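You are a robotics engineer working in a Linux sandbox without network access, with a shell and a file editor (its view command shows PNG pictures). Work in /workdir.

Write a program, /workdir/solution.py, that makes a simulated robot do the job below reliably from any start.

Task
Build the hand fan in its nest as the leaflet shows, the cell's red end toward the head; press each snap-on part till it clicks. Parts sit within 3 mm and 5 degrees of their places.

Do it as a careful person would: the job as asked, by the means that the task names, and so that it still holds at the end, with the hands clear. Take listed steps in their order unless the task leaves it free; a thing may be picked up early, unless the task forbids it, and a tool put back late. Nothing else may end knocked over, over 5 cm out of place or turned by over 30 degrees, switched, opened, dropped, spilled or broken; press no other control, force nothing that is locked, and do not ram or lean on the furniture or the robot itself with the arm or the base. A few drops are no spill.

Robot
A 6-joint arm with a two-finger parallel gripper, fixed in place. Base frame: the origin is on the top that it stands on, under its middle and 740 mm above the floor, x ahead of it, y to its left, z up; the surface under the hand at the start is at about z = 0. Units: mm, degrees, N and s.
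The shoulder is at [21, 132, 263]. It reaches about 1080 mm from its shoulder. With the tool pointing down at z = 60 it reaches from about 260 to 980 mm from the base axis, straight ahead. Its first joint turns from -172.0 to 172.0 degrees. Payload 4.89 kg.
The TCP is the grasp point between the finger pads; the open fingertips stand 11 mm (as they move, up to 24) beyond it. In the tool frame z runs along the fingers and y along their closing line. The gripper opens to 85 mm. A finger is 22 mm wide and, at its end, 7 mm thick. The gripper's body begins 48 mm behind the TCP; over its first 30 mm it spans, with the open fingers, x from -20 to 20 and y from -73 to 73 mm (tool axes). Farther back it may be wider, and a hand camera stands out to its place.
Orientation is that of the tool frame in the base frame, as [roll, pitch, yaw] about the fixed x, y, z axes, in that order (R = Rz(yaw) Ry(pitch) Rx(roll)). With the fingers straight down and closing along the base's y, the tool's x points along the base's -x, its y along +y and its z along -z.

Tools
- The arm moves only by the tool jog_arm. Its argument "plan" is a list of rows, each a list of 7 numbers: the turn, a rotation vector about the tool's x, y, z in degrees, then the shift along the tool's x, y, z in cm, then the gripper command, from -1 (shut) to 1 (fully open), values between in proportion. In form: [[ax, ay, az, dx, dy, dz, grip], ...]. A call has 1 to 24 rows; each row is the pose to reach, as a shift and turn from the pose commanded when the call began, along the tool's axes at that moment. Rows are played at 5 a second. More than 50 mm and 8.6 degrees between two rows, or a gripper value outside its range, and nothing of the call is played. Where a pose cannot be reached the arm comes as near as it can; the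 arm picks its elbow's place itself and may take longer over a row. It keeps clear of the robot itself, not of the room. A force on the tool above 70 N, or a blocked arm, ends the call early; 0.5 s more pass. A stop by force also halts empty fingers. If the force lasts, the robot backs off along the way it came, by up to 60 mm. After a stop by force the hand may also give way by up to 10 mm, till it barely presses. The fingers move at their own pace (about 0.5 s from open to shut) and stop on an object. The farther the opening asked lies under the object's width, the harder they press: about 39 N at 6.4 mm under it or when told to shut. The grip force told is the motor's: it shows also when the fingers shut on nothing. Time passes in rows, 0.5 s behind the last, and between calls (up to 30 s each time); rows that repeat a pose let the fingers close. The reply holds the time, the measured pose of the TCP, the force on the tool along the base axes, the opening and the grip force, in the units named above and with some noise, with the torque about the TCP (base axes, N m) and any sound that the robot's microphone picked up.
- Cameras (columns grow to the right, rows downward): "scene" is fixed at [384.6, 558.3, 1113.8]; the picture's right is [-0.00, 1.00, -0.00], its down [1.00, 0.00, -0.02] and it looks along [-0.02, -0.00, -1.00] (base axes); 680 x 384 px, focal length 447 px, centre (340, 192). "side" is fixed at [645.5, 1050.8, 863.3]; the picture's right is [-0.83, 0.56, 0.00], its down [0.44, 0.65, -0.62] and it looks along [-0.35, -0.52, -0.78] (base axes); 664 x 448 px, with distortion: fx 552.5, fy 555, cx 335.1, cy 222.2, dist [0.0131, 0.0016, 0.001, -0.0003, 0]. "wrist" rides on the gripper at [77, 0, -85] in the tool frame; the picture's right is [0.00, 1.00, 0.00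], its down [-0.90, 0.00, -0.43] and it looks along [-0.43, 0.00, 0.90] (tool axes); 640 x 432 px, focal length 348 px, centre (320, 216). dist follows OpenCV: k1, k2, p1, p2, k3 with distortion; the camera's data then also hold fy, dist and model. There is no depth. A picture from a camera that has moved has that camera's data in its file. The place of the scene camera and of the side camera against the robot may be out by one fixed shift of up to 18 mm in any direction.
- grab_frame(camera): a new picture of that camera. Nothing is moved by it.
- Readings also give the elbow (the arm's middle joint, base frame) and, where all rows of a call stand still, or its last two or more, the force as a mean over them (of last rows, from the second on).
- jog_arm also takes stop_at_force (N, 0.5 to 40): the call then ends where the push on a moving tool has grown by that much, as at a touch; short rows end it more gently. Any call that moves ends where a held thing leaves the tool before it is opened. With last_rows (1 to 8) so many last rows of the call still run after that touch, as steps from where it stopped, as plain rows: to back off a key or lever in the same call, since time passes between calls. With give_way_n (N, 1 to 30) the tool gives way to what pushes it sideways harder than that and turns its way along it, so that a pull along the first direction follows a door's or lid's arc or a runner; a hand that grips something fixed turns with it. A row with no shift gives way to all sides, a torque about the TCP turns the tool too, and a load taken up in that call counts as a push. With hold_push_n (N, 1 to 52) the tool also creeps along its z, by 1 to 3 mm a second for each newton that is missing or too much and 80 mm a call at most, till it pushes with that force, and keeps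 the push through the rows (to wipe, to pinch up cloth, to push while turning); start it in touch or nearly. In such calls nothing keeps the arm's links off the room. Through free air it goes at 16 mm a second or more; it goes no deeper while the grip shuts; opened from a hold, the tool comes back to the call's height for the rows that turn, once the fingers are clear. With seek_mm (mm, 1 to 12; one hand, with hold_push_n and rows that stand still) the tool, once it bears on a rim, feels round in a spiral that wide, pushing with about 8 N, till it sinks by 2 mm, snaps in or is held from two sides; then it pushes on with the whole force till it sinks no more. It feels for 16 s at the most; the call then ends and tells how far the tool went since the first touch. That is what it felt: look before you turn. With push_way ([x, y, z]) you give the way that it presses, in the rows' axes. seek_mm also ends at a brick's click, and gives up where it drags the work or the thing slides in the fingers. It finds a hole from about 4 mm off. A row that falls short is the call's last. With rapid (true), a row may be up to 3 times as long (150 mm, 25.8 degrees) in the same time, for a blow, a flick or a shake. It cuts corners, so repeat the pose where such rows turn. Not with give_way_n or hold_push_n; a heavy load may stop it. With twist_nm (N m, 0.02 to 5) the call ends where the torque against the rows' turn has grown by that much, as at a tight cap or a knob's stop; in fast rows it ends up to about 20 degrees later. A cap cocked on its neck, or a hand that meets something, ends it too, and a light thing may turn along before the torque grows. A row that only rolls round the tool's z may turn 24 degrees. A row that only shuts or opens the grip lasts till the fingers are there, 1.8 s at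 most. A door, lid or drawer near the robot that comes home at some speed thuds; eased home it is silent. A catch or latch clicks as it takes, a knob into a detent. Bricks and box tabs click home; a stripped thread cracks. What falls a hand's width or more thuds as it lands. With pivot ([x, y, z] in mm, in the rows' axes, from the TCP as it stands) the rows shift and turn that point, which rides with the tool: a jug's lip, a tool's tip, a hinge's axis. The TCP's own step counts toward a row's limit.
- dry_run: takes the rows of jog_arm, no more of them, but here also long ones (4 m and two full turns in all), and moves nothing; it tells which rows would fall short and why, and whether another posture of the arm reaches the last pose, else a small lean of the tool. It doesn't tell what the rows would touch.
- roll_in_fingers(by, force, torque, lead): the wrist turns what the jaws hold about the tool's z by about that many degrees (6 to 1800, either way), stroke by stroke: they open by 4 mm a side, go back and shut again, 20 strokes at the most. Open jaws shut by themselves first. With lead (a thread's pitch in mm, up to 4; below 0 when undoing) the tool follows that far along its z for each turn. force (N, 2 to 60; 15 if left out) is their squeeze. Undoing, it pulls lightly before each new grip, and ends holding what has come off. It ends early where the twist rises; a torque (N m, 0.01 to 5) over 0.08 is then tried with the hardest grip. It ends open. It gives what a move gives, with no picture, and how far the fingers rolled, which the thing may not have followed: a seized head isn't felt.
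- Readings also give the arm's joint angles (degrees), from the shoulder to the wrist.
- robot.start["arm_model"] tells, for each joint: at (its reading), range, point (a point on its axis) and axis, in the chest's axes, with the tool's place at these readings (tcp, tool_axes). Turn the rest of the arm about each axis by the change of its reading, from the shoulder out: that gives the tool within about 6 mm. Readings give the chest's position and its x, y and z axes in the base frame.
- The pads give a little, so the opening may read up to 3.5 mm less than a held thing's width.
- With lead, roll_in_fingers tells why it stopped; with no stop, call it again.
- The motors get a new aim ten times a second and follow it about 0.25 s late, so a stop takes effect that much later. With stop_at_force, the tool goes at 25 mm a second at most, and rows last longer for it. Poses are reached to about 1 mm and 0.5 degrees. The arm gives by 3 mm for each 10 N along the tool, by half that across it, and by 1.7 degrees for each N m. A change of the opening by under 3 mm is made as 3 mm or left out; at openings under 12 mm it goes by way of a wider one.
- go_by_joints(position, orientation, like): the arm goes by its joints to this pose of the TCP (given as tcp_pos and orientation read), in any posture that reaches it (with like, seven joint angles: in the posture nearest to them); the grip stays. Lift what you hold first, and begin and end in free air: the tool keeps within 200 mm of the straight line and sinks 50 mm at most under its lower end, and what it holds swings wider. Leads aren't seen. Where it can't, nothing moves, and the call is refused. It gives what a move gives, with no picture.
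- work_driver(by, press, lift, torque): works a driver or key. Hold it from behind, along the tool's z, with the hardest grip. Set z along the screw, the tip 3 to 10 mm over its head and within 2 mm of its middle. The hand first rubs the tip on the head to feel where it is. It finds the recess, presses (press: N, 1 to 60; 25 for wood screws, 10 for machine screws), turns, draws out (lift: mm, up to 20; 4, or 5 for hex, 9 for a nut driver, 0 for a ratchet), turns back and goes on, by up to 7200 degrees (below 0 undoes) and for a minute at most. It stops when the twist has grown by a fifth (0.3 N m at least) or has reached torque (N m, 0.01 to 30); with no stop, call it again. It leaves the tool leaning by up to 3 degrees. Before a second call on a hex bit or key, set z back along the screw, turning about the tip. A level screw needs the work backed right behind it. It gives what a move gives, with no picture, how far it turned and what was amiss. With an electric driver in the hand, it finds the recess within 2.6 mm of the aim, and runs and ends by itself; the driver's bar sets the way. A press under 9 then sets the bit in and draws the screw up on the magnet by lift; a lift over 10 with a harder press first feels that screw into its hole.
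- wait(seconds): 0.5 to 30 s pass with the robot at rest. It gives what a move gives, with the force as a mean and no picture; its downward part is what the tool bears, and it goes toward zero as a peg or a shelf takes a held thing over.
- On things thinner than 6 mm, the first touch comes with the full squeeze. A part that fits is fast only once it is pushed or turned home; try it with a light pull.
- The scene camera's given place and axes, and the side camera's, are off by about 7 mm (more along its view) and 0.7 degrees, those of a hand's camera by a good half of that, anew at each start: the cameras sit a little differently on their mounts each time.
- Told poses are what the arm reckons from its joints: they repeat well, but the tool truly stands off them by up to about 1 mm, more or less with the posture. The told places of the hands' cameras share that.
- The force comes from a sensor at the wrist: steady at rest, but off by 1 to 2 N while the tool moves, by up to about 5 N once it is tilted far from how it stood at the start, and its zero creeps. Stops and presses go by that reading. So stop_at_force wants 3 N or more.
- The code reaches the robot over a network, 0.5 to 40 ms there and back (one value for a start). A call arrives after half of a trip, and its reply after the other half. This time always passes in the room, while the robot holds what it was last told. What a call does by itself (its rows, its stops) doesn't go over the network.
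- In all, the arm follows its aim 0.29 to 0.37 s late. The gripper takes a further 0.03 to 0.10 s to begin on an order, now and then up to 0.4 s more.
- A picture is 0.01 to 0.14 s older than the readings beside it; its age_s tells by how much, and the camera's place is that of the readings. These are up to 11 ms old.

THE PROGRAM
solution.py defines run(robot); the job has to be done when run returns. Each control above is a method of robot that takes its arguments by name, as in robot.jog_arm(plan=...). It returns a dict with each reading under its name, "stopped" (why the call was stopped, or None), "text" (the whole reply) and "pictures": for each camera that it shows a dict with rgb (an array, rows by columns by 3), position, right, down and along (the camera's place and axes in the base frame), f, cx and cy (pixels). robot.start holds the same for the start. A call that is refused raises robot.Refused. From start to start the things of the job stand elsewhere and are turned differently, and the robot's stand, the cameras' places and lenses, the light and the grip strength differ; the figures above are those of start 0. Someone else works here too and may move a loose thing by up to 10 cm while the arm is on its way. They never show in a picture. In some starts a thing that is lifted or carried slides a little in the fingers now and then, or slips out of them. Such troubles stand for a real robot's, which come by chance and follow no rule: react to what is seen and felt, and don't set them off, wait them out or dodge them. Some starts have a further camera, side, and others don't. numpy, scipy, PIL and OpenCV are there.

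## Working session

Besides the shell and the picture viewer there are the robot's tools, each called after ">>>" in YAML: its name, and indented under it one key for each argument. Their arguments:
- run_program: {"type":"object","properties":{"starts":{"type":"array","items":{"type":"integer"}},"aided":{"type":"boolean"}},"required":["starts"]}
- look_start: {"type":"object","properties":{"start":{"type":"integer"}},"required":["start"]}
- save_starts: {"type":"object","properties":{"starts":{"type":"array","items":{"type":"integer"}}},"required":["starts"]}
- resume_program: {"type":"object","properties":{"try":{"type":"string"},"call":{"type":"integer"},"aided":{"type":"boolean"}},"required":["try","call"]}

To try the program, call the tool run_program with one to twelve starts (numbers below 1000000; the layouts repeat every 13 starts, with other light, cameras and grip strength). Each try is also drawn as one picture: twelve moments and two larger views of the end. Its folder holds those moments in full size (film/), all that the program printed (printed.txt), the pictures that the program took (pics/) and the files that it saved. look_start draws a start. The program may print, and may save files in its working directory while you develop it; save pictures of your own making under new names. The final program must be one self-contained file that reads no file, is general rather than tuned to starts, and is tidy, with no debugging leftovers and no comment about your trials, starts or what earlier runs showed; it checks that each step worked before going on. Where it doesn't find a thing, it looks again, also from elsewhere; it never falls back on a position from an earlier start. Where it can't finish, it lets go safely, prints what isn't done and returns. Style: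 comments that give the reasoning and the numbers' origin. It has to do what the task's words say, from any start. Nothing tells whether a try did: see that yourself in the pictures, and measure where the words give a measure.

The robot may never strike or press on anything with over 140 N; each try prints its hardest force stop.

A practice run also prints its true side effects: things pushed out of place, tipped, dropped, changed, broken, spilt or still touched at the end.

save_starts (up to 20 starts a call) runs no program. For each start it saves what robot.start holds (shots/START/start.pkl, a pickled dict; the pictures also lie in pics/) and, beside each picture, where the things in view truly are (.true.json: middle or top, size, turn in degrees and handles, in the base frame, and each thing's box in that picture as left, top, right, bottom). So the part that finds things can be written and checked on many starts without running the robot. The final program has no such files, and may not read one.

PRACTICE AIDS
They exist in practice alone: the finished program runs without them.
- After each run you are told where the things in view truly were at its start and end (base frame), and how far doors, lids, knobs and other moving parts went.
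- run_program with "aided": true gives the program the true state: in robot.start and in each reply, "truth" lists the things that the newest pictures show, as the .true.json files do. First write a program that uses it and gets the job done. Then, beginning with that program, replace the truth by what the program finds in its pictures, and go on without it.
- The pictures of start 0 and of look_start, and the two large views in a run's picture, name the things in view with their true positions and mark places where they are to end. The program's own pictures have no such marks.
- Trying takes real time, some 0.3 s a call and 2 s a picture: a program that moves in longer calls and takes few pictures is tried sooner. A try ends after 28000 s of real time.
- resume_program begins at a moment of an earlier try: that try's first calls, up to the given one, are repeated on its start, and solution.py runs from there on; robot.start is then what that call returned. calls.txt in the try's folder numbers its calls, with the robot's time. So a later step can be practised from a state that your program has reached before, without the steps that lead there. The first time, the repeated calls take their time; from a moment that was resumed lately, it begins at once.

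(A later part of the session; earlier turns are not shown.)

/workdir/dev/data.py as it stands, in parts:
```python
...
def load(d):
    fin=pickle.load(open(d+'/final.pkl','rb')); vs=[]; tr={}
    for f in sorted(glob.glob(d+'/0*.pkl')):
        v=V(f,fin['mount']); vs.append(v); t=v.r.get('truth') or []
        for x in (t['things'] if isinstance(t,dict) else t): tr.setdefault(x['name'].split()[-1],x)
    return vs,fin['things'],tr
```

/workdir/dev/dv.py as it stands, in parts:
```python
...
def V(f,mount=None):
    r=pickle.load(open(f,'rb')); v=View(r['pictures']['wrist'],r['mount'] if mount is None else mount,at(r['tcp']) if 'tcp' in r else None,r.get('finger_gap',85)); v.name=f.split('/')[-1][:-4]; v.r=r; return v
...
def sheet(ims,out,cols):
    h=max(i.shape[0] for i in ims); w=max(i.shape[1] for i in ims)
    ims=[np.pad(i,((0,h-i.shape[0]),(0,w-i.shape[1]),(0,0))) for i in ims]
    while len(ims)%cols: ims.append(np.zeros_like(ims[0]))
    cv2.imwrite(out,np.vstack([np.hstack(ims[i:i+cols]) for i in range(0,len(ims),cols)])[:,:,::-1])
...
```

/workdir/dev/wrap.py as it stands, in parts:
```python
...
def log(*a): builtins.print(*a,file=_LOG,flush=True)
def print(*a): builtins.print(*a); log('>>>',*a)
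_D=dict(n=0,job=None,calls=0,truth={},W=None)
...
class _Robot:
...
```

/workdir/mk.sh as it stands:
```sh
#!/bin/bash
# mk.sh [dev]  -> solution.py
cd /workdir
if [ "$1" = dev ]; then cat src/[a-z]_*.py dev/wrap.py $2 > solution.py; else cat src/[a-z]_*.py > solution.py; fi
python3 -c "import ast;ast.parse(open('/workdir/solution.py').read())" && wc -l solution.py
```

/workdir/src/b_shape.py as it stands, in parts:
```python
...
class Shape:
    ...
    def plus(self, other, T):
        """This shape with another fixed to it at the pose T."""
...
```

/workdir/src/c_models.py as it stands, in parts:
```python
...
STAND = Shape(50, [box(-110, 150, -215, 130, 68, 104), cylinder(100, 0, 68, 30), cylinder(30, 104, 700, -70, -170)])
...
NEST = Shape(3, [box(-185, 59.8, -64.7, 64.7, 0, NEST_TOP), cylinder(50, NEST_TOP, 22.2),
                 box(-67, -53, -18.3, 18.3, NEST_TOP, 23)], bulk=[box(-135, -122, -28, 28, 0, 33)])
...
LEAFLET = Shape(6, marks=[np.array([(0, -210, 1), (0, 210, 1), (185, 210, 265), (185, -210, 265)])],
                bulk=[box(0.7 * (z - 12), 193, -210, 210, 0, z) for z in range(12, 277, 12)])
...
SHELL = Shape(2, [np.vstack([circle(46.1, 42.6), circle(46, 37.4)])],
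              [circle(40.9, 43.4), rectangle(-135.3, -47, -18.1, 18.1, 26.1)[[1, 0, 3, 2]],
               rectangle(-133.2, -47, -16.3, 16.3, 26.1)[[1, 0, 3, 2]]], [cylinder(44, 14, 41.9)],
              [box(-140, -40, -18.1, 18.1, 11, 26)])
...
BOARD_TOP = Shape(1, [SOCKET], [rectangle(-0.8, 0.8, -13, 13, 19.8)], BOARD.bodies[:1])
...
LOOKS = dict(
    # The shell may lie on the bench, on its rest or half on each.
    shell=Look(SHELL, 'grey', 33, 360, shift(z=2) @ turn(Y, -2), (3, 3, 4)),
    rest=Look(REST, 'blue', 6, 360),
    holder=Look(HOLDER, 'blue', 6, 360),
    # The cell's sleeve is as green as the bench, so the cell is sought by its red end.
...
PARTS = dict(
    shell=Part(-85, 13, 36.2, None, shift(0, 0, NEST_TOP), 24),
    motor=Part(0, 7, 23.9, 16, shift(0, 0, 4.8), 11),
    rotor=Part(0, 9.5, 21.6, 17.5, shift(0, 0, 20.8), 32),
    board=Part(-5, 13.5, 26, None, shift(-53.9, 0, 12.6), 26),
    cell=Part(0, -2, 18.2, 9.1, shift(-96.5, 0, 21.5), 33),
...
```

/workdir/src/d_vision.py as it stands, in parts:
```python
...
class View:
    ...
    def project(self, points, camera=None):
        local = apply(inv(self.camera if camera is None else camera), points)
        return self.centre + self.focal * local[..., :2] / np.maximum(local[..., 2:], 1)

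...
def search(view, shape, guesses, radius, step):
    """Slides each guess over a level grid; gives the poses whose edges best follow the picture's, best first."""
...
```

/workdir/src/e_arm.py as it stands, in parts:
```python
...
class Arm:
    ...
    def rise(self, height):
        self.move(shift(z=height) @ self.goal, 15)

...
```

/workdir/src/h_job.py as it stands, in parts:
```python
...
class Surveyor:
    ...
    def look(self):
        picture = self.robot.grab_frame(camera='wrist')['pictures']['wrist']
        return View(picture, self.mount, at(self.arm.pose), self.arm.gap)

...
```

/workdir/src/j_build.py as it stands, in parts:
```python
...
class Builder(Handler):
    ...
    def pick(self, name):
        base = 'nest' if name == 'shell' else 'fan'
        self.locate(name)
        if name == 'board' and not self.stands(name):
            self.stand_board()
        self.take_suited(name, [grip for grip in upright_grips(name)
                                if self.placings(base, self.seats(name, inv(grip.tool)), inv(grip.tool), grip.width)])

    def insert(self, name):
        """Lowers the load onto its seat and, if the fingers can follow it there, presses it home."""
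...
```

```bash
cd /workdir && grep -E "==|press|BIAS|>>>|STOP" runs/031_start18/log.txt | sed -E 's/ +/ /g' | cut -c1-210 | tail -14; echo "######## 19";  grep -E "==|press|BIAS|>>>|STOP" runs/031_start19/log.txt | sed -E 's/ +/ /g' | cut -c1-210; echo; sed -n '/== motor/,/press/p' runs/031_start14/log.txt | sed -E 's/ +/ /g' | cut -c1-220;  sed -n '/== guard/,/press/p' runs/031_start18/log.txt | sed -E 's/ +/ /g' | cut -c1-220; tail -1 runs/031_start14/log.txt
```

```text
 press 3.1(-0.8,-0.3) 2.9(-0.9,0.5)F6,3,0 2.9(-0.8,0.4)F8,1,2 2.8(-0.8,0.4)F13,4,2 2.7(-0.7,0.2)F16,2,5 gap 24.0
 press 3.6(-0.4,1.1) 3.0(-0.6,0.9)F3,0,0 3.0(-0.4,1.0)F5,-0,-1 2.9(-0.6,0.5)F11,1,2 2.8(-0.5,0.4)F13,-0,1 2.6(-0.4,0.2)F18,-0,2 gap 24.0
 press 3.7(-0.1,-0.5) 3.5(-0.2,-1.0)F8,-2,6 2.9(-0.5,-0.3)F10,-1,5 2.8(-0.6,-0.2)F13,-0,5 2.7(-0.6,-0.2)F16,0,5 gap 24.0
 press 3.6(0.6,1.0) 3.1(0.3,0.6)F5,-3,1 3.0(0.2,0.5)F8,-2,-0 2.9(0.1,0.6)F13,-2,1 2.8(0.1,0.5)F15,-2,1 gap 24.0
 press 3.6(-0.6,-0.7) 3.4(-0.6,-0.7)F3,1,3 2.8(-0.8,-0.5)F6,2,4 2.6(-0.8,-0.2)F10,1,4 2.5(-0.7,-0.1)F13,1,4 2.4(-0.8,0.0)F18,4,4 2.3(-0.7,0.0)F19,0,4 2.6(-0.6,0.1)F22,2,3 gap 24.0
 press 3.9(-1.0,1.1) 2.7(-0.9,0.8)F4,0,-1 2.6(-0.9,0.6)F6,1,-0 2.6(-0.8,0.5)F9,1,1 2.5(-0.7,0.3)F14,1,2 2.6(-0.6,0.1)F16,1,3 gap 24.0
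 press 5.1(0.8,-1.2)F4,-1,-2 2.8(-0.1,-0.2)F5,-1,2 2.8(-0.0,-0.2)F7,-2,3 2.6(-0.2,-0.1)F12,-0,4 2.5(-0.3,-0.1)F15,0,4 gap 24.0
>>> guard: the guard does not go in
 press 2.9(-0.0,-0.6) 2.7(-0.4,-0.4)F5,1,0 2.6(-0.3,-0.5)F8,0,1 2.5(-0.2,-0.4)F10,-0,-0 2.4(-0.1,-0.5)F15,-1,1 .. 2.3(-0.0,-0.4)F22,2,2 2.3(0.1,-0.5)F25,1,4 1.1(0.2,0.1)F27,2,2 CLICK gap 23.5
 BIAS guard [0.07 0. 0.28] fan moved [0.55 0.03 0.78] 0.81 0.81
== cap call 865 t 929.5
 press 2.1(-0.1,-0.2) 1.9(-0.0,-0.3)F5,1,2 1.9(-0.0,-0.0)F7,2,-1 1.7(0.1,-0.2)F11,-0,1 1.6(0.2,-0.3)F14,-0,2 1.4(0.1,-0.0)F17,2,1 0.7(0.5,-0.0)F19,1,4 CLICK gap 31.7
 BIAS cap [0.33 0.07 0.78] fan moved [ 0.21 -0.01 -0.03] 0.55 0.79
>>> The fan is built.
######## 19
== shell call 40 t 78.9
 press -0.2(0.6,-0.8) -0.2(0.4,-0.5)F5,2,-0 gap 31.7
== motor call 74 t 149.5
 press 1.2(0.1,0.3) 1.1(0.2,-0.5)F3,-1,1 1.1(0.1,-0.5)F8,0,3 1.0(0.1,-0.5)F11,1,4 1.0(-0.0,-0.4)F15,2,2 0.9(0.1,-0.4)F17,0,2 0.8(0.1,-0.4)F22,1,3 -0.2(0.1,-0.0)F22,1,2 CLICK gap 23.6
 BIAS motor [ 0.21 0.01 -0.15] fan moved [-0.19 0.37 0.54] 0.60 0.82
== rotor call 104 t 181.0
 press 1.7(-0.1,-0.1) 1.6(-0.2,-0.3)F7,0,2 1.6(-0.2,-0.3)F10,1,3 1.5(-0.2,-0.3)F14,-1,3 1.5(-0.2,-0.3)F17,-0,4 .. 1.3(-0.1,-0.1)F31,1,2 1.1(-0.1,-0.1)F33,2,2 0.4(-0.3,0.2)F36,3,4 CLICK gap 21.6
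 BIAS rotor [-0.05 0.09 0.33] fan moved [-0.18 -0. 0.3 ] 0.87 0.83
== board call 142 t 222.4
 press 1.1(0.1,-0.0) 0.7(-0.0,-0.0)F3,1,0 0.7(-0.0,-0.1)F8,1,2 0.7(-0.0,-0.1)F10,1,3 0.7(-0.0,-0.1)F15,1,-0 .. 0.5(-0.0,0.1)F38,3,2 0.5(0.1,0.1)F40,1,1 0.2(0.1,0.1)F44,1,3 gap 25.9
== cell call 206 t 298.1
 #216 STOP stopped in row 1: the held thing left the tool; the commanded pose is now the measured one HEARD None F [0.1, 0.9, -1.0] gap 7.6 tcp [388.5, 729.7, 53.5]
>>> cell: stopped in row 1: the held thing left the tool; the commanded pose is now the measured one
 press 7.6(-0.2,-0.2) 7.1(-0.1,0.0)F4,1,1 gap 18.0
 press 4.5(0.2,-0.1) 4.4(0.1,0.4)F5,1,-0 2.6(0.3,-0.1)F5,0,-0 0.1(0.2,0.1) CLICK gap 0.0
== cover call 252 t 350.0
 press -0.5(0.3,-0.2) -0.7(0.3,-0.4)F7,2,2 -0.7(0.3,-0.4)F10,2,2 -1.0(0.2,-0.2)F13,3,2 -1.2(0.3,-0.2)F16,1,3 .. -2.5(0.5,-0.1)F52,2,3 -2.5(0.5,-0.1)F54,2,4 -9.2(0.9,-0.0)F42,-3,1 gap 36.0
 press 0.1(-0.2,-0.2)F3,-0,-0 -0.1(-0.3,-0.4)F7,1,0 -0.1(-0.1,-0.6)F10,-0,0 -0.3(-0.2,-0.5)F14,0,-0 -0.5(-0.2,-0.7)F16,1,0 .. -0.7(-0.2,-0.9)F24,3,2 -0.9(-0.3,-1.0)F26,3,3 -1.8(-0.1,-0.7)F29,2,4 CLICK gap 0.0
== knob call 312 t 412.7
 press 3.2(0.4,-0.1) 2.8(0.0,-0.1)F3,2,1 2.7(-0.1,-0.2)F7,1,-1 2.9(-0.1,-0.7)F9,1,1 2.7(-0.1,-0.6)F14,3,0 gap 16.0
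 press 3.0(0.4,-0.2) 2.8(0.3,-0.4)F5,0,1 2.8(0.1,-0.6)F7,1,1 2.7(0.3,-0.6)F10,-1,1 2.6(0.2,-0.7)F15,2,4 gap 16.0
 press 3.8(0.0,0.0) 3.2(-0.7,-0.2)F3,3,0 3.0(-0.8,-0.4)F6,2,1 2.9(-0.7,-0.5)F9,3,2 2.8(-0.6,-0.3)F13,2,-0 2.7(-0.2,-0.6)F16,2,3 gap 16.0
 press 6.1(0.2,0.3)F6,2,-1 2.9(0.3,0.2) 2.8(0.2,0.2)F5,1,-2 2.8(0.0,0.2)F8,2,-1 2.6(0.0,-0.2)F13,2,2 2.5(0.0,0.0)F15,1,0 gap 16.0
 press 6.3(-0.1,-1.2) 6.1(-0.3,-0.3)F3,-0,-0 6.1(-0.2,-0.3)F6,-0,1 6.0(-0.2,-0.4)F11,1,2 6.0(-0.2,-0.4)F13,1,3 1.8(0.2,-0.4)F6,-1,1 CLICK gap 16.0
 BIAS knob [ 0.41 -0.39 1.52] fan moved [-0.01 0.09 0.01] 0.70 0.86
== tail call 383 t 481.2
 press 15.3(-2.1,0.7) gap 34.4
 press 13.2(0.2,0.6) 13.1(0.0,-0.1)F5,-1,1 13.1(0.0,-0.2)F7,-0,1 13.0(-0.2,-0.3)F12,0,3 13.0(-0.3,-0.3)F15,1,4 gap 34.4
 press 1.8(0.5,0.4) 1.0(0.7,-0.6)F3,0,-0 0.9(0.5,-0.7)F5,0,1 0.8(0.2,-0.5)F10,2,-1 0.7(0.2,-0.7)F12,0,1 0.7(0.3,-0.8)F15,0,2 -0.1(0.5,-0.1)F17,2,1 CLICK gap 34.4
 BIAS tail [0.72 0.28 0.19] fan moved [-0.16 0.69 0.99] 0.56 0.88
== guard call 439 t 540.8
 press 1.9(-0.4,0.1) 1.9(-0.5,0.0)F5,-0,1 1.8(-0.5,-0.3)F10,1,2 1.8(-0.3,-0.1)F12,-1,2 1.8(-0.3,-0.1)F17,1,1 .. 1.6(-0.3,-0.1)F24,1,3 1.5(-0.4,-0.2)F26,2,4 0.5(0.1,0.4)F26,1,1 CLICK gap 23.9
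 BIAS guard [0.06 0.02 0.38] fan moved [0.2 0.1 0.25] 0.85 0.80
== cap call 470 t 573.6
 press 2.3(0.4,-0.3) 2.2(0.4,-0.2)F5,0,2 2.1(0.3,-0.2)F7,0,3 2.0(0.3,-0.1)F11,0,1 1.9(0.3,-0.1)F13,1,2 1.5(-0.0,-0.2)F18,1,3 0.6(0.1,-0.1)F19,2,4 CLICK gap 31.1
 BIAS cap [0.55 0.08 0.61] fan moved [-0.1 -0.04 0.22] 0.65 0.80
>>> The fan is built.

== motor call 81 t 141.7
 fit sight MOTOR ['020'] [352.11 97.94 0.02] yaw 0.0 tilt [0. 0.] moved [ 0.41 -0.13 0.02 0. 0. 0. ] sup 0.88 tint 0.80
 fit sight MOTOR ['021'] [352.21 98.13 0.07] yaw 0.0 tilt [0. 0.] moved [0.1 0.2 0.06 0. 0. 0. ] sup 0.67 tint 0.72
 take motor True lean 0 gap 23.5 call 90
 truth in hand [ 0.44 0.47 22.1 ] yaw 191 tilt 0
 fit in_hand MOTOR ['022'] [ 623.77 -154.68 30.87] yaw -135.1 tilt [-0.12 0.33] moved [-0.21 -0.14 -0.01 -0.05 0.1 -0.02] sup 0.47 
 fit refit SHELL ['022'] [ 622.46 -155.43 12.14] yaw 45.0 tilt [ 0.04 -0.11] moved [-0.08 -0.2 0.14 -0.1 -0.07 -0.05] sup 0.82 
 press 3.5(0.2,-0.3) 3.2(0.3,-0.1)F4,-0,-0 3.2(0.4,-0.3)F7,-1,3 3.1(0.4,-0.2)F9,-0,1 3.1(0.4,-0.2)F14,-1,3 3.0(0.4,-0.2)F16,-1,3 gap 23.5
== guard call 415 t 534.9
 fit sight GUARD ['056'] [ 97.24 707.18 0.41] yaw 0.0 tilt [0. 0.] moved [-0.02 -0.95 0.29 0. 0. 0. ] sup 0.71 tint 0.96
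 fit sight GUARD ['057'] [ 97.05 707.34 0.76] yaw 0.0 tilt [0. 0.] moved [-0.19 0.16 0.35 0. 0. 0. ] sup 0.71 tint 0.94
 take guard True lean 0 gap 24.0 call 423
 truth in hand [-0.54 -0.05 24.3 ] yaw 337 tilt 1
 fit in_hand GUARD ['058'] [118.36 552.06 63.62] yaw -0.9 tilt [-0.56 -0.26] moved [0.24 0.17 0.07 0.05 0.08 0. ] sup 0.71 
 fit refit FAN ['058'] [118.98 551.18 10.68] yaw 178.6 tilt [0.47 0.67] moved [-0.48 0.38 -0.83 0.12 0.25 -0.27] sup 0.45 
 press 6.4(0.1,-0.2) 3.8(-0.9,0.6)F3,-1,2 3.7(-0.8,0.4)F6,-3,4 3.5(-0.8,0.4)F9,-3,4 3.4(-1.1,0.6)F11,-1,4 3.3(-1.3,0.8)F15,-1,5 gap 24.0
mount [-2.34  4.85 -2.51 -0.14  0.14  0.16] time 696.2 cpu 56 pictures 62 calls 591
```

```bash
cd /workdir && cat > dev/touch.py <<'E'
import re,sys,glob,numpy as np
rows={}
for d in sys.argv[1:]:
    part=None; z=None; last=None
    for l in open(d+'/log.txt'):
        if l.startswith('=='): part=l.split()[1]
        m=re.search(r'fit refit (FAN|SHELL|NEST) \S+ \[\s*(\S+)\s+(\S+)\s+(\S+?)\s*\] yaw (\S+) tilt \[\s*(\S+)\s+(\S+?)\s*\]',l)
        if m: z=float(m[4])-(12.2 if m[1]!='NEST' else 0); tilt=float(m[7])
        if l.strip().startswith('press') and ('CLICK' in l or part=='board'):
            st=re.findall(r'(-?[\d.]+)\((-?[\d.]+),(-?[\d.]+)\)(?:F(-?\d+))?',l)
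            t=[s for s in st[:-1] if s[3] and int(s[3])>=7]
            if t:
                s=t[-1] if part!='board' else t[0]
                x={'board':-54,'cover':-91,'knob':-71,'tail':-136,'cell':-96}.get(part,0)
                dz=z-x*np.radians(tilt)
                rows.setdefault(part,[]).append('%s: %4.1f/%4.1f'%(d[-2:],float(s[0]),float(s[0])+dz))
for k,v in rows.items(): print('%-6s'%k,' | '.join(v))
E
python3 dev/touch.py runs/031_start1?; grep -h "truth in hand" -B0 runs/031_start1?/log.txt | head -0; for s in 14 15 18 19; do awk '/^==/{p=$2} /truth in hand/{printf "%s %s %s %s %s| ",p,$4,$5,$6,$7}' runs/031_start$s/log.txt; echo; done; sed -n '/== cover/,/press/p' runs/031_start19/log.txt | sed -E 's/ +/ /g' | cut -c1-220
```

```text
motor  14:  6.1/ 6.0 | 15:  0.2/ 0.3 | 16:  0.8/ 0.8 | 17:  0.8/ 0.6 | 18:  0.2/ 0.4 | 19:  0.8/ 0.6
rotor  14:  1.7/ 1.8 | 15:  1.2/ 1.1 | 16:  1.2/ 1.2 | 18:  1.3/ 1.4 | 19:  1.1/ 1.0
board  14:  0.5/ 0.5 | 15:  0.6/ 0.7 | 16:  0.7/ 0.6 | 18:  1.0/ 1.1 | 19:  0.7/ 0.5
cover  14:  1.3/ 1.6 | 15:  1.2/ 1.4 | 16:  1.4/ 1.0 | 18:  1.7/ 1.8 | 19: -0.9/-1.1
knob   14:  2.2/ 2.2 | 15:  5.6/ 5.3 | 18:  2.2/ 1.8 | 19:  6.0/ 5.6
tail   14:  1.8/ 2.2 | 15:  0.9/ 1.8 | 18:  1.5/ 1.8 | 19:  0.7/ 1.6
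guard  14:  1.7/ 1.1 | 15:  0.4/ 1.2 | 18:  2.3/ 1.6 | 19:  1.5/ 1.2
cap    14:  1.7/ 1.7 | 15:  1.5/ 1.5 | 18:  1.4/ 1.7 | 19:  1.5/ 1.3
shell [37.16 -0.01 15.11] yaw| motor [ 0.44 0.47 22.1| motor [-0.28 0.51 21.2 ]| rotor [-2.1 0.59 26.7 ]| rotor [-2.24 0.07 25.72] yaw| board [ 2.21 -0.34 29.04]| board [-3.02 -0.01 28.5 ]| cell [ 0.37 0.16 23.3| cover [-0.54 0. 16.2 ]| cover [-0.49 0.27 15.6 ]| knob [ 0.44 0.03 23.1| knob [ 0.24 0.01 22.6| tail [ 0.55 -0.22 15.8| tail [ 0.02 0.03 15.7| guard [ 0.69 -0.33 23.81]| guard [ 0.54 -0.1 23.9| cap [ 0.01 0.41 20.3| cap [-0.2 -0.01 20.9 ]| 
shell [37.32 0.31 15.57] yaw| motor [-0.35 0.05 19.3 ]| motor [-0.67 0.14 18.79] yaw| rotor [-1.15 -0.4 25.8 ]| rotor [-1.17 -0.82 25.8 ]| board [ 1.3 -0.4 28.83]| board [-3.44 0.48 27.82] yaw| cell [ 1.11 -0.2 22.69]| cover [ 0.67 0.06 15.7| cover [ 0.42 0.21 15.6| knob [ 0.19 0.23 22.2| knob [ 0.3 0.24 22.3| tail [-0.01 0.15 15.9 ]| tail [ 0.14 -0.13 15.1| guard [ 0.23 -0.34 23.4| guard [ 0.56 0.34 23.6| cap [ 0.15 0.47 21.1| cap [-0.08 0.33 21. ]| 
shell [37.05 0.45 16.9 ]| motor [-0.03 -0.32 19.1 ]| motor [ 0.15 -0.82 18.7| rotor [-1.02 -0.77 25.8 ]| rotor [-0.7 -1.22 26. ]| board [ 3.01 -0.49 28.54]| board [-2.79 -0.24 28.6 ]| cell [ 1.48 -0.41 22.89]| cover [ 0.5 -0.01 15.3| cover [ 0.36 -0.44 15.6| knob [ 0.42 -0.56 21.3| knob [ 0.42 -0.47 21.5| tail [ 0.12 0.05 15.1| tail [-0.04 -0.78 15.1 ]| guard [-0.54 -0.05 24.3 ]| guard [ 0.51 -0.93 23.6| guard [ 0.14 -0.46 24.6| guard [ 0.64 -0.37 24.41]| cap [-0.14 -0.25 20.9 ]| cap [ 0.51 -0.42 21.11]| 
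shell [37.61 0.26 16.18] yaw| motor [ 0.33 0.6 19.4| motor [ 0.28 0.67 19.7| rotor [ 0.25 -0.86 25.6| rotor [ 0.15 -1.12 26.21]| board [ 3.92 0.91 28.23]| board [-2.55 0.46 27.41] yaw| cell [ 0.29 0.23 22.8| cover [-0.02 0.07 12.4 ]| knob [-0.22 0.54 22.8 ]| knob [ 0.6 0. 22.| tail [-0.16 -0.14 15.4 ]| tail [ 0.36 -0.45 15.4| guard [ 0.04 0.33 24.1| guard [ 0.49 -0.23 24.2| cap [ 1.25 0.42 20.5| cap [ 1.01 -0.19 20.6| 
== cover call 252 t 350.0
 fit sight COVER ['039'] [154.41 690.75 0.07] yaw 157.1 tilt [0. 0.] moved [-0.72 0.4 0.07 0. 0. 0.02] sup 0.98 tint 1.00
 fit sight COVER ['039'] [154.42 690.74 0.15] yaw -22.9 tilt [0. 0.] moved [ 0.01 -0. 0.08 0. 0. 0. ] sup 0.77 tint 1.00
 fit sight COVER ['040'] [154.42 690.93 -0.04] yaw 157.1 tilt [0. 0.] moved [ 0.06 -0.17 -0.11 0. 0. 0.01] sup 0.96 tint 1.00
 fit sight COVER ['040'] [154.4 690.94 -0.07] yaw -22.9 tilt [0. 0.] moved [-0.03 0. -0.03 0. 0. -0. ] sup 0.78 tint 1.00
 take cover True lean 0 gap 36.0 call 260
 truth in hand [-0.02 0.07 12.4 ] yaw 90 tilt 4
 fit in_hand COVER ['041'] [260.49 549.93 51.36] yaw 179.9 tilt [0.1 0.43] moved [-0.17 0.11 0.1 -0.04 0.36 -0.24] sup 0.44 
 fit refit FAN ['041'] [169.91 549.79 11.72] yaw -179.9 tilt [0.06 0.2 ] moved [ 0.03 0.09 -0.1 0.05 0.16 0.12] sup 0.79 
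 press -0.5(0.3,-0.2) -0.7(0.3,-0.4)F7,2,2 -0.7(0.3,-0.4)F10,2,2 -1.0(0.2,-0.2)F13,3,2 -1.2(0.3,-0.2)F16,1,3 .. -2.5(0.5,-0.1)F52,2,3 -2.5(0.5,-0.1)F54,2,4 -9.2(0.9,-0.0)F42,-3,1 gap 36.0
```

```bash
cd /workdir && ls dev | tr '\n' ' '; echo; cat dev/ed.py; cat dev/dv.py; grep -h "left the tool" runs/0[23]*/log.txt 2>/dev/null | grep STOP | cut -c1-50,120-220; sed -n '/== knob/,/>>>/p' runs/031_start16/log.txt | cut -c1-200; sed -n 320,336p runs/031_start16/calls.txt | cut -c1-160
```

```text
cal12.pkl data.py dv.py e1.py e10.py e11.py e12.py e13.py e14.py e15.py e16.py e17.py e18.py e19.py e2.py e3.py e4.py e5.py e6.py e7.py e8.py e9.py ed.py fit0.py lg.sh lib0.py lib1.py m1.png m2.png m3.png m4.pkl m6.pkl mc.py mj.py models0.py nests.pkl plan.py rotorT.pkl shell12.pkl t.png t1.py t10.py t11.py t12.py t2.py t20.py t21.py t22.py t23.py t3.py t4.py t5.py t6.py t7.py t8.py t9.py touch.py tr.py view.py wrap.py x0.py x1.py x2.py xs.py 
def edit(f,*pairs):
    f='/workdir/'+f; s=open(f).read()
    for a,b in pairs:
        if isinstance(a,tuple):
            i=s.index(a[0]); j=s.index(a[1],i) if a[1] else len(s); s=s[:i]+b+s[j:]
        else:
            assert a in s,(f,a[:60]); s=s.replace(a,b)
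    open(f,'w').write(s)
import sys,glob,pickle,os
import numpy as np
np.set_printoptions(suppress=True,precision=2,linewidth=200)
_src=''.join(open(f).read() for f in sorted(glob.glob('/workdir/src/[a-z]_*.py')))
exec(_src)
M12=nudge(np.array([-0.07,-1.48,0.16,0,0.085,-0.37]))
def V(f,mount=None):
    r=pickle.load(open(f,'rb')); v=View(r['pictures']['wrist'],r['mount'] if mount is None else mount,at(r['tcp']) if 'tcp' in r else None,r.get('finger_gap',85)); v.name=f.split('/')[-1][:-4]; v.r=r; return v
def VS(pat,mount=None): return [V(f,mount) for f in sorted(glob.glob(pat))]
def draw(v,items,half=None,scale=2,gamma=1.0,label=''):
    O=[v.outline(s,T) for s,T in items]
    if half:
        u=np.vstack([o[1] for o in O]); c=np.round((u.max(0)+u.min(0))/2) if len(u) else np.array([320.,216]); o0=c-half
        im=cv2.getRectSubPix(v.rgb,(2*half,2*half),tuple(map(float,c-.5)))
    else: o0=np.zeros(2); im=v.rgb
    im=cv2.resize((255*(im/255)**gamma).astype(np.uint8),None,fx=scale,fy=scale,interpolation=cv2.INTER_CUBIC)
    for P,u,n in O:
        if not len(u): continue
        off=v.nearest_edges(u,n,1.5)
        for a,d in zip(u,off):
            cv2.circle(im,tuple(np.round(((a-o0+.5)*scale-.5)*8).astype(int)),8,(255,0,255) if abs(d)<1 else (255,200,0),-1,cv2.LINE_AA,3)
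    cv2.putText(im,getattr(v,'name','')+' '+label,(5,15),0,0.5,(255,255,0)); return im
def sheet(ims,out,cols):
    h=max(i.shape[0] for i in ims); w=max(i.shape[1] for i in ims)
    ims=[np.pad(i,((0,h-i.shape[0]),(0,w-i.shape[1]),(0,0))) for i in ims]
    while len(ims)%cols: ims.append(np.zeros_like(ims[0]))
    cv2.imwrite(out,np.vstack([np.hstack(ims[i:i+cols]) for i in range(0,len(ims),cols)])[:,:,::-1])
def overlay(views,shape,T,out='/workdir/dev/m1.png',half=None,scale=2,cols=4,gamma=1.0):
    sheet([draw(v,[(shape,T)],half,scale,gamma) for v in views],out,cols)
def cost(views,shape,T):
    c=[]
    for v in views:
        P,u,n=v.outline(shape,T)
        if len(P): d=np.nan_to_num(v.nearest_edges(u,n,2.5),nan=3); c.append(np.log(1+(d/0.5)**2))
    return np.concatenate(c).mean()
def tune(views,make,par,T,freedom,keys=None,steps=(0.8,0.4,0.2,0.1),mf=(0,)*6):
    par=dict(par)
    for st in steps:
        for it in range(2):
            T,sup=refine(views,make(**par),T,freedom,(3,2),None,mf); best=cost(views,make(**par),T)
            for k in keys or par:
                for sg in (1,-1):
                    while True:
                        p={**par,k:round(par[k]+sg*st,3)}
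                        try: c=cost(views,make(**p),T)
                        except Exception: break
                        if c<best-1e-4: best,par=c,p
                        else: break
    T,sup=refine(views,make(**par),T,freedom,(2,1.5),None,mf)
    print(par,'pose',six_of(T),'support %.2f cost %.3f'%(sup,best)); return par,T
def desc(T): return '%s yaw %.1f tilt %s'%(at(T),bearing(T[:3,0]),six_of(inv(flat(at(T),bearing(T[:3,0])))@T)[3:5])
def calib(vs,shape,T,fr=(5,5,0,0,0,5),rad=12,yaws=(0,)):
    seen=[]
    for v in vs:
        S=search(v,shape,[T@turn(Z,a) for a in yaws],rad,.5)[0]; S,s=refine([v],shape,S,fr); seen.append(S)
    T,s=refine(vs,shape,T,fr,(2,3,2,1.5),None,(4,4,3,.5,.5,.5),seen)
    m=inv(vs[0].told)@vs[0].camera; print('calib',desc(T),'support %.2f'%s,'mount',six_of(m)); return T,m
   #198 STOP stopped in row 8: the held thing left.3, 0.0, 0.1] gap 11.3 tcp [344.6, -351.2, 69.2]
   #304 STOP stopped in row 12: the held thing lef0.7, -0.3, -0.4] gap 6.1 tcp [756.5, -344.5, 58.8]
   #100 STOP stopped in row 5: the held thing left.1, 0.1, 0.5] gap 11.7 tcp [181.5, 363.5, 66.5]
   #333 STOP stopped in row 19: the held thing lef1.1, 0.0, -0.2] gap 5.5 tcp [386.3, -636.7, 59.2]
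   #131 STOP stopped in row 21: the held thing lef0.1, -0.1, 0.2] gap 11.7 tcp [170.8, 542.6, 102.0]
   #366 STOP stopped in row 19: the held thing lef-0.1, -0.3, -1.4] gap 24.4 tcp [297.2, 490.9, 59.4]
   #216 STOP stopped in row 1: the held thing left.1, 0.9, -1.0] gap 7.6 tcp [388.5, 729.7, 53.5]
== knob call 322 t 455.1
   fit sight KNOB ['047'] [ 432.81 -713.57    0.03] yaw 0.0 tilt [0. 0.] moved [-0.1  -0.41 -0.03  0.    0.    0.  ] sup 0.88 tint 0.96
   fit sight KNOB ['048'] [ 432.59 -713.45    0.04] yaw 0.0 tilt [0. 0.] moved [-0.22  0.11  0.01  0.    0.    0.  ] sup 0.93 tint 0.96
  take knob True lean 0 gap 15.6 call 331
   #333 STOP stopped in row 19: the held thing left the tool; the commanded pose is now the measured one HEARD None F [1.1, 0.0, -0.2] gap 5.5 tcp [386.3, -636.7, 59.2]
>>> knob: stopped in row 19: the held thing left the tool; the commanded pose is now the measured one
320 452.6 s grab_frame
321 453.8 s jog_arm
322 455.1 s jog_arm
323 455.5 s dry_run
324 461.0 s jog_arm
325 462.5 s jog_arm
326 462.5 s grab_frame
327 463.5 s jog_arm
328 466.0 s jog_arm
329 466.0 s grab_frame
330 467.2 s jog_arm
331 468.3 s jog_arm
332 468.4 s dry_run
333 472.8 s jog_arm
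334 474.4 s jog_arm
335 475.5 s jog_arm
336 475.6 s dry_run
```

```bash
cd /workdir && cat > dev/res.py <<'E'

# ---- resume harness
def resumed(robot,state,start):
    s=pickle.load(open(state,'rb')); s0=pickle.load(open(f'/workdir/shots/{start}/start.pkl','rb'))
    r=_Robot(robot); now=dict(robot.start)
    r.start={**s0,**{k:v for k,v in now.items() if k not in('pictures','arm_model')}}
    b=Builder(r); b.mount=s['mount']; b.loose=list(s['loose'])
    shapes={**{k:l.shape for k,l in LOOKS.items()},'nest':NEST,'leaflet':LEAFLET,'stand':STAND}
    fan=SHELL
    for n,p in PARTS.items():
        if n!='shell' and n not in b.loose: fan=fan.plus(BOARD_TOP if n=='board' else LOOKS[n].shape,p.seat)
    shapes['fan']=fan
    b.room.things={k:(shapes[k],T) for k,T in s['things'].items()}
    return b
E
cat > dev/x3.py <<'E'
import os
def run(robot):
    b=resumed(robot,'/workdir/runs/031_start16/state_knob.pk',16)
    sq=float(open('/workdir/dev/sq.txt').read())
    g0=b.arm.grip
    b.arm.grip=lambda o:g0(o+10-sq if o<10 else o)
    b.holding=lambda:True
    try:
        b.pick('knob'); b.insert('knob'); print('no drop')
    except Trouble as t:
        print(t,b.arm.reading['tcp_pos'],b.arm.gap)
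        robot.wait(seconds=1)
        b.arm.opening=40; b.load=None; b.arm.rise(60); b.look(); print(_D['truth']['knob'])
E
echo 2 > dev/sq.txt; ./mk.sh dev "dev/res.py dev/x3.py"
```

```text
1575 solution.py
```

>>> resume_program:
  try: "031_start16"
  call: 322
  aided: true

```text
start 16: the program ran to its end; ended at 475 s after 14 calls; force stops 0; side effects: none; picture: runs/032_start16/film.png
truly, at the start (base frame, mm): rear shell middle [249.0, -405.0, 26.0], turned -40.0 degrees; circuit board middle [172.0, -837.0, 3.0], turned -90.0 degrees; fan motor middle [323.0, -218.0, 12.0], turned 59.0 degrees; small rotor middle [274.0, -110.0, 8.0], turned 131.0 degrees; battery cell middle [171.0, -677.0, 15.0], turned -104.0 degrees; handle cover middle [332.0, -647.0, 10.0], turned 74.0 degrees; speed knob middle [434.0, -714.0, 5.0], turned -39.0 degrees; tail loop middle [190.0, -144.0, 12.0], turned -155.0 degrees; front guard middle [372.0, -800.0, 6.0], turned 98.0 degrees; hub cap middle [273.0, -831.0, 5.0], turned -145.0 degrees; shell rest middle [301.0, -330.0, 8.0], turned -90.0 degrees; cell holder middle [177.0, -655.0, 7.0], turned -104.0 degrees; hand fan leaflet middle [560.0, -440.0, 133.0], turned -84.0 degrees
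truly, at the end (base frame, mm): rear shell middle [332.0, -500.0, 33.0], turned -90.0 degrees; circuit board middle [324.0, -500.0, 35.0], turned -90.0 degrees; fan motor middle [380.0, -500.0, 29.0], turned -123.0 degrees; small rotor middle [381.0, -499.0, 41.0], turned -32.0 degrees; battery cell middle [283.0, -500.0, 33.0], turned -90.0 degrees; handle cover middle [289.0, -500.0, 45.0], turned -90.0 degrees; speed knob middle [371.0, -657.0, 5.0], turned -164.0 degrees; tail loop middle [190.0, -144.0, 12.0], turned -155.0 degrees; front guard middle [372.0, -800.0, 6.0], turned 98.0 degrees; hub cap middle [273.0, -831.0, 5.0], turned -145.0 degrees; cell holder middle [177.0, -655.0, 7.0], turned -104.0 degrees; hand fan leaflet middle [560.0, -440.0, 133.0], turned -84.0 degrees; shell rest middle [301.0, -330.0, 8.0], turned -90.0 degrees
stopped in row 19: the held thing left the tool; the commanded pose is now the measured one [388.2, -639.8, 58.3] 14.4
{'name': 'speed knob', 'centre': [371.0, -657.0, 5.0], 'size': [16.0, 16.0, 10.0], 'yaw': -164.0, 'tilt': 180, 'foot_top_z': [0.0, 10.0]}
```

```bash
cd /workdir && ls runs/032_start16 runs/032_start16/pics; cat > dev/t30.py <<'E'
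exec(open('/workdir/dev/dv.py').read())
ims=[]
for f,p in (('runs/032_start16/001_take_knob.pkl',(433,-713,5)),('runs/032_start16/002_take_knob.pkl',(433,-713,5)),('runs/032_start16/003_run_.pkl',(371,-657,5))):
    f=glob.glob(f[:f.rindex('/')+4]+'*.pkl')[0]
    v=V(f); c=v.project(np.array(p,float)); im=cv2.getRectSubPix(v.rgb,(100,100),tuple(map(float,c))); ims.append(cv2.resize(im.astype(np.uint8),None,fx=4,fy=4,interpolation=cv2.INTER_CUBIC))
sheet(ims,'dev/m1.png',3)
E
python3 dev/t30.py
```

```text
runs/032_start16:
001_take_.jpg
001_take_.pkl
002_take_.jpg
002_take_.pkl
003_run_.pkl
calls.txt
film
film.png
log.txt
pics
printed.txt
solution.py

runs/032_start16/pics:
365_wrist.json
365_wrist.png
368_wrist.json
368_wrist.png
375_wrist.json
375_wrist.png
```

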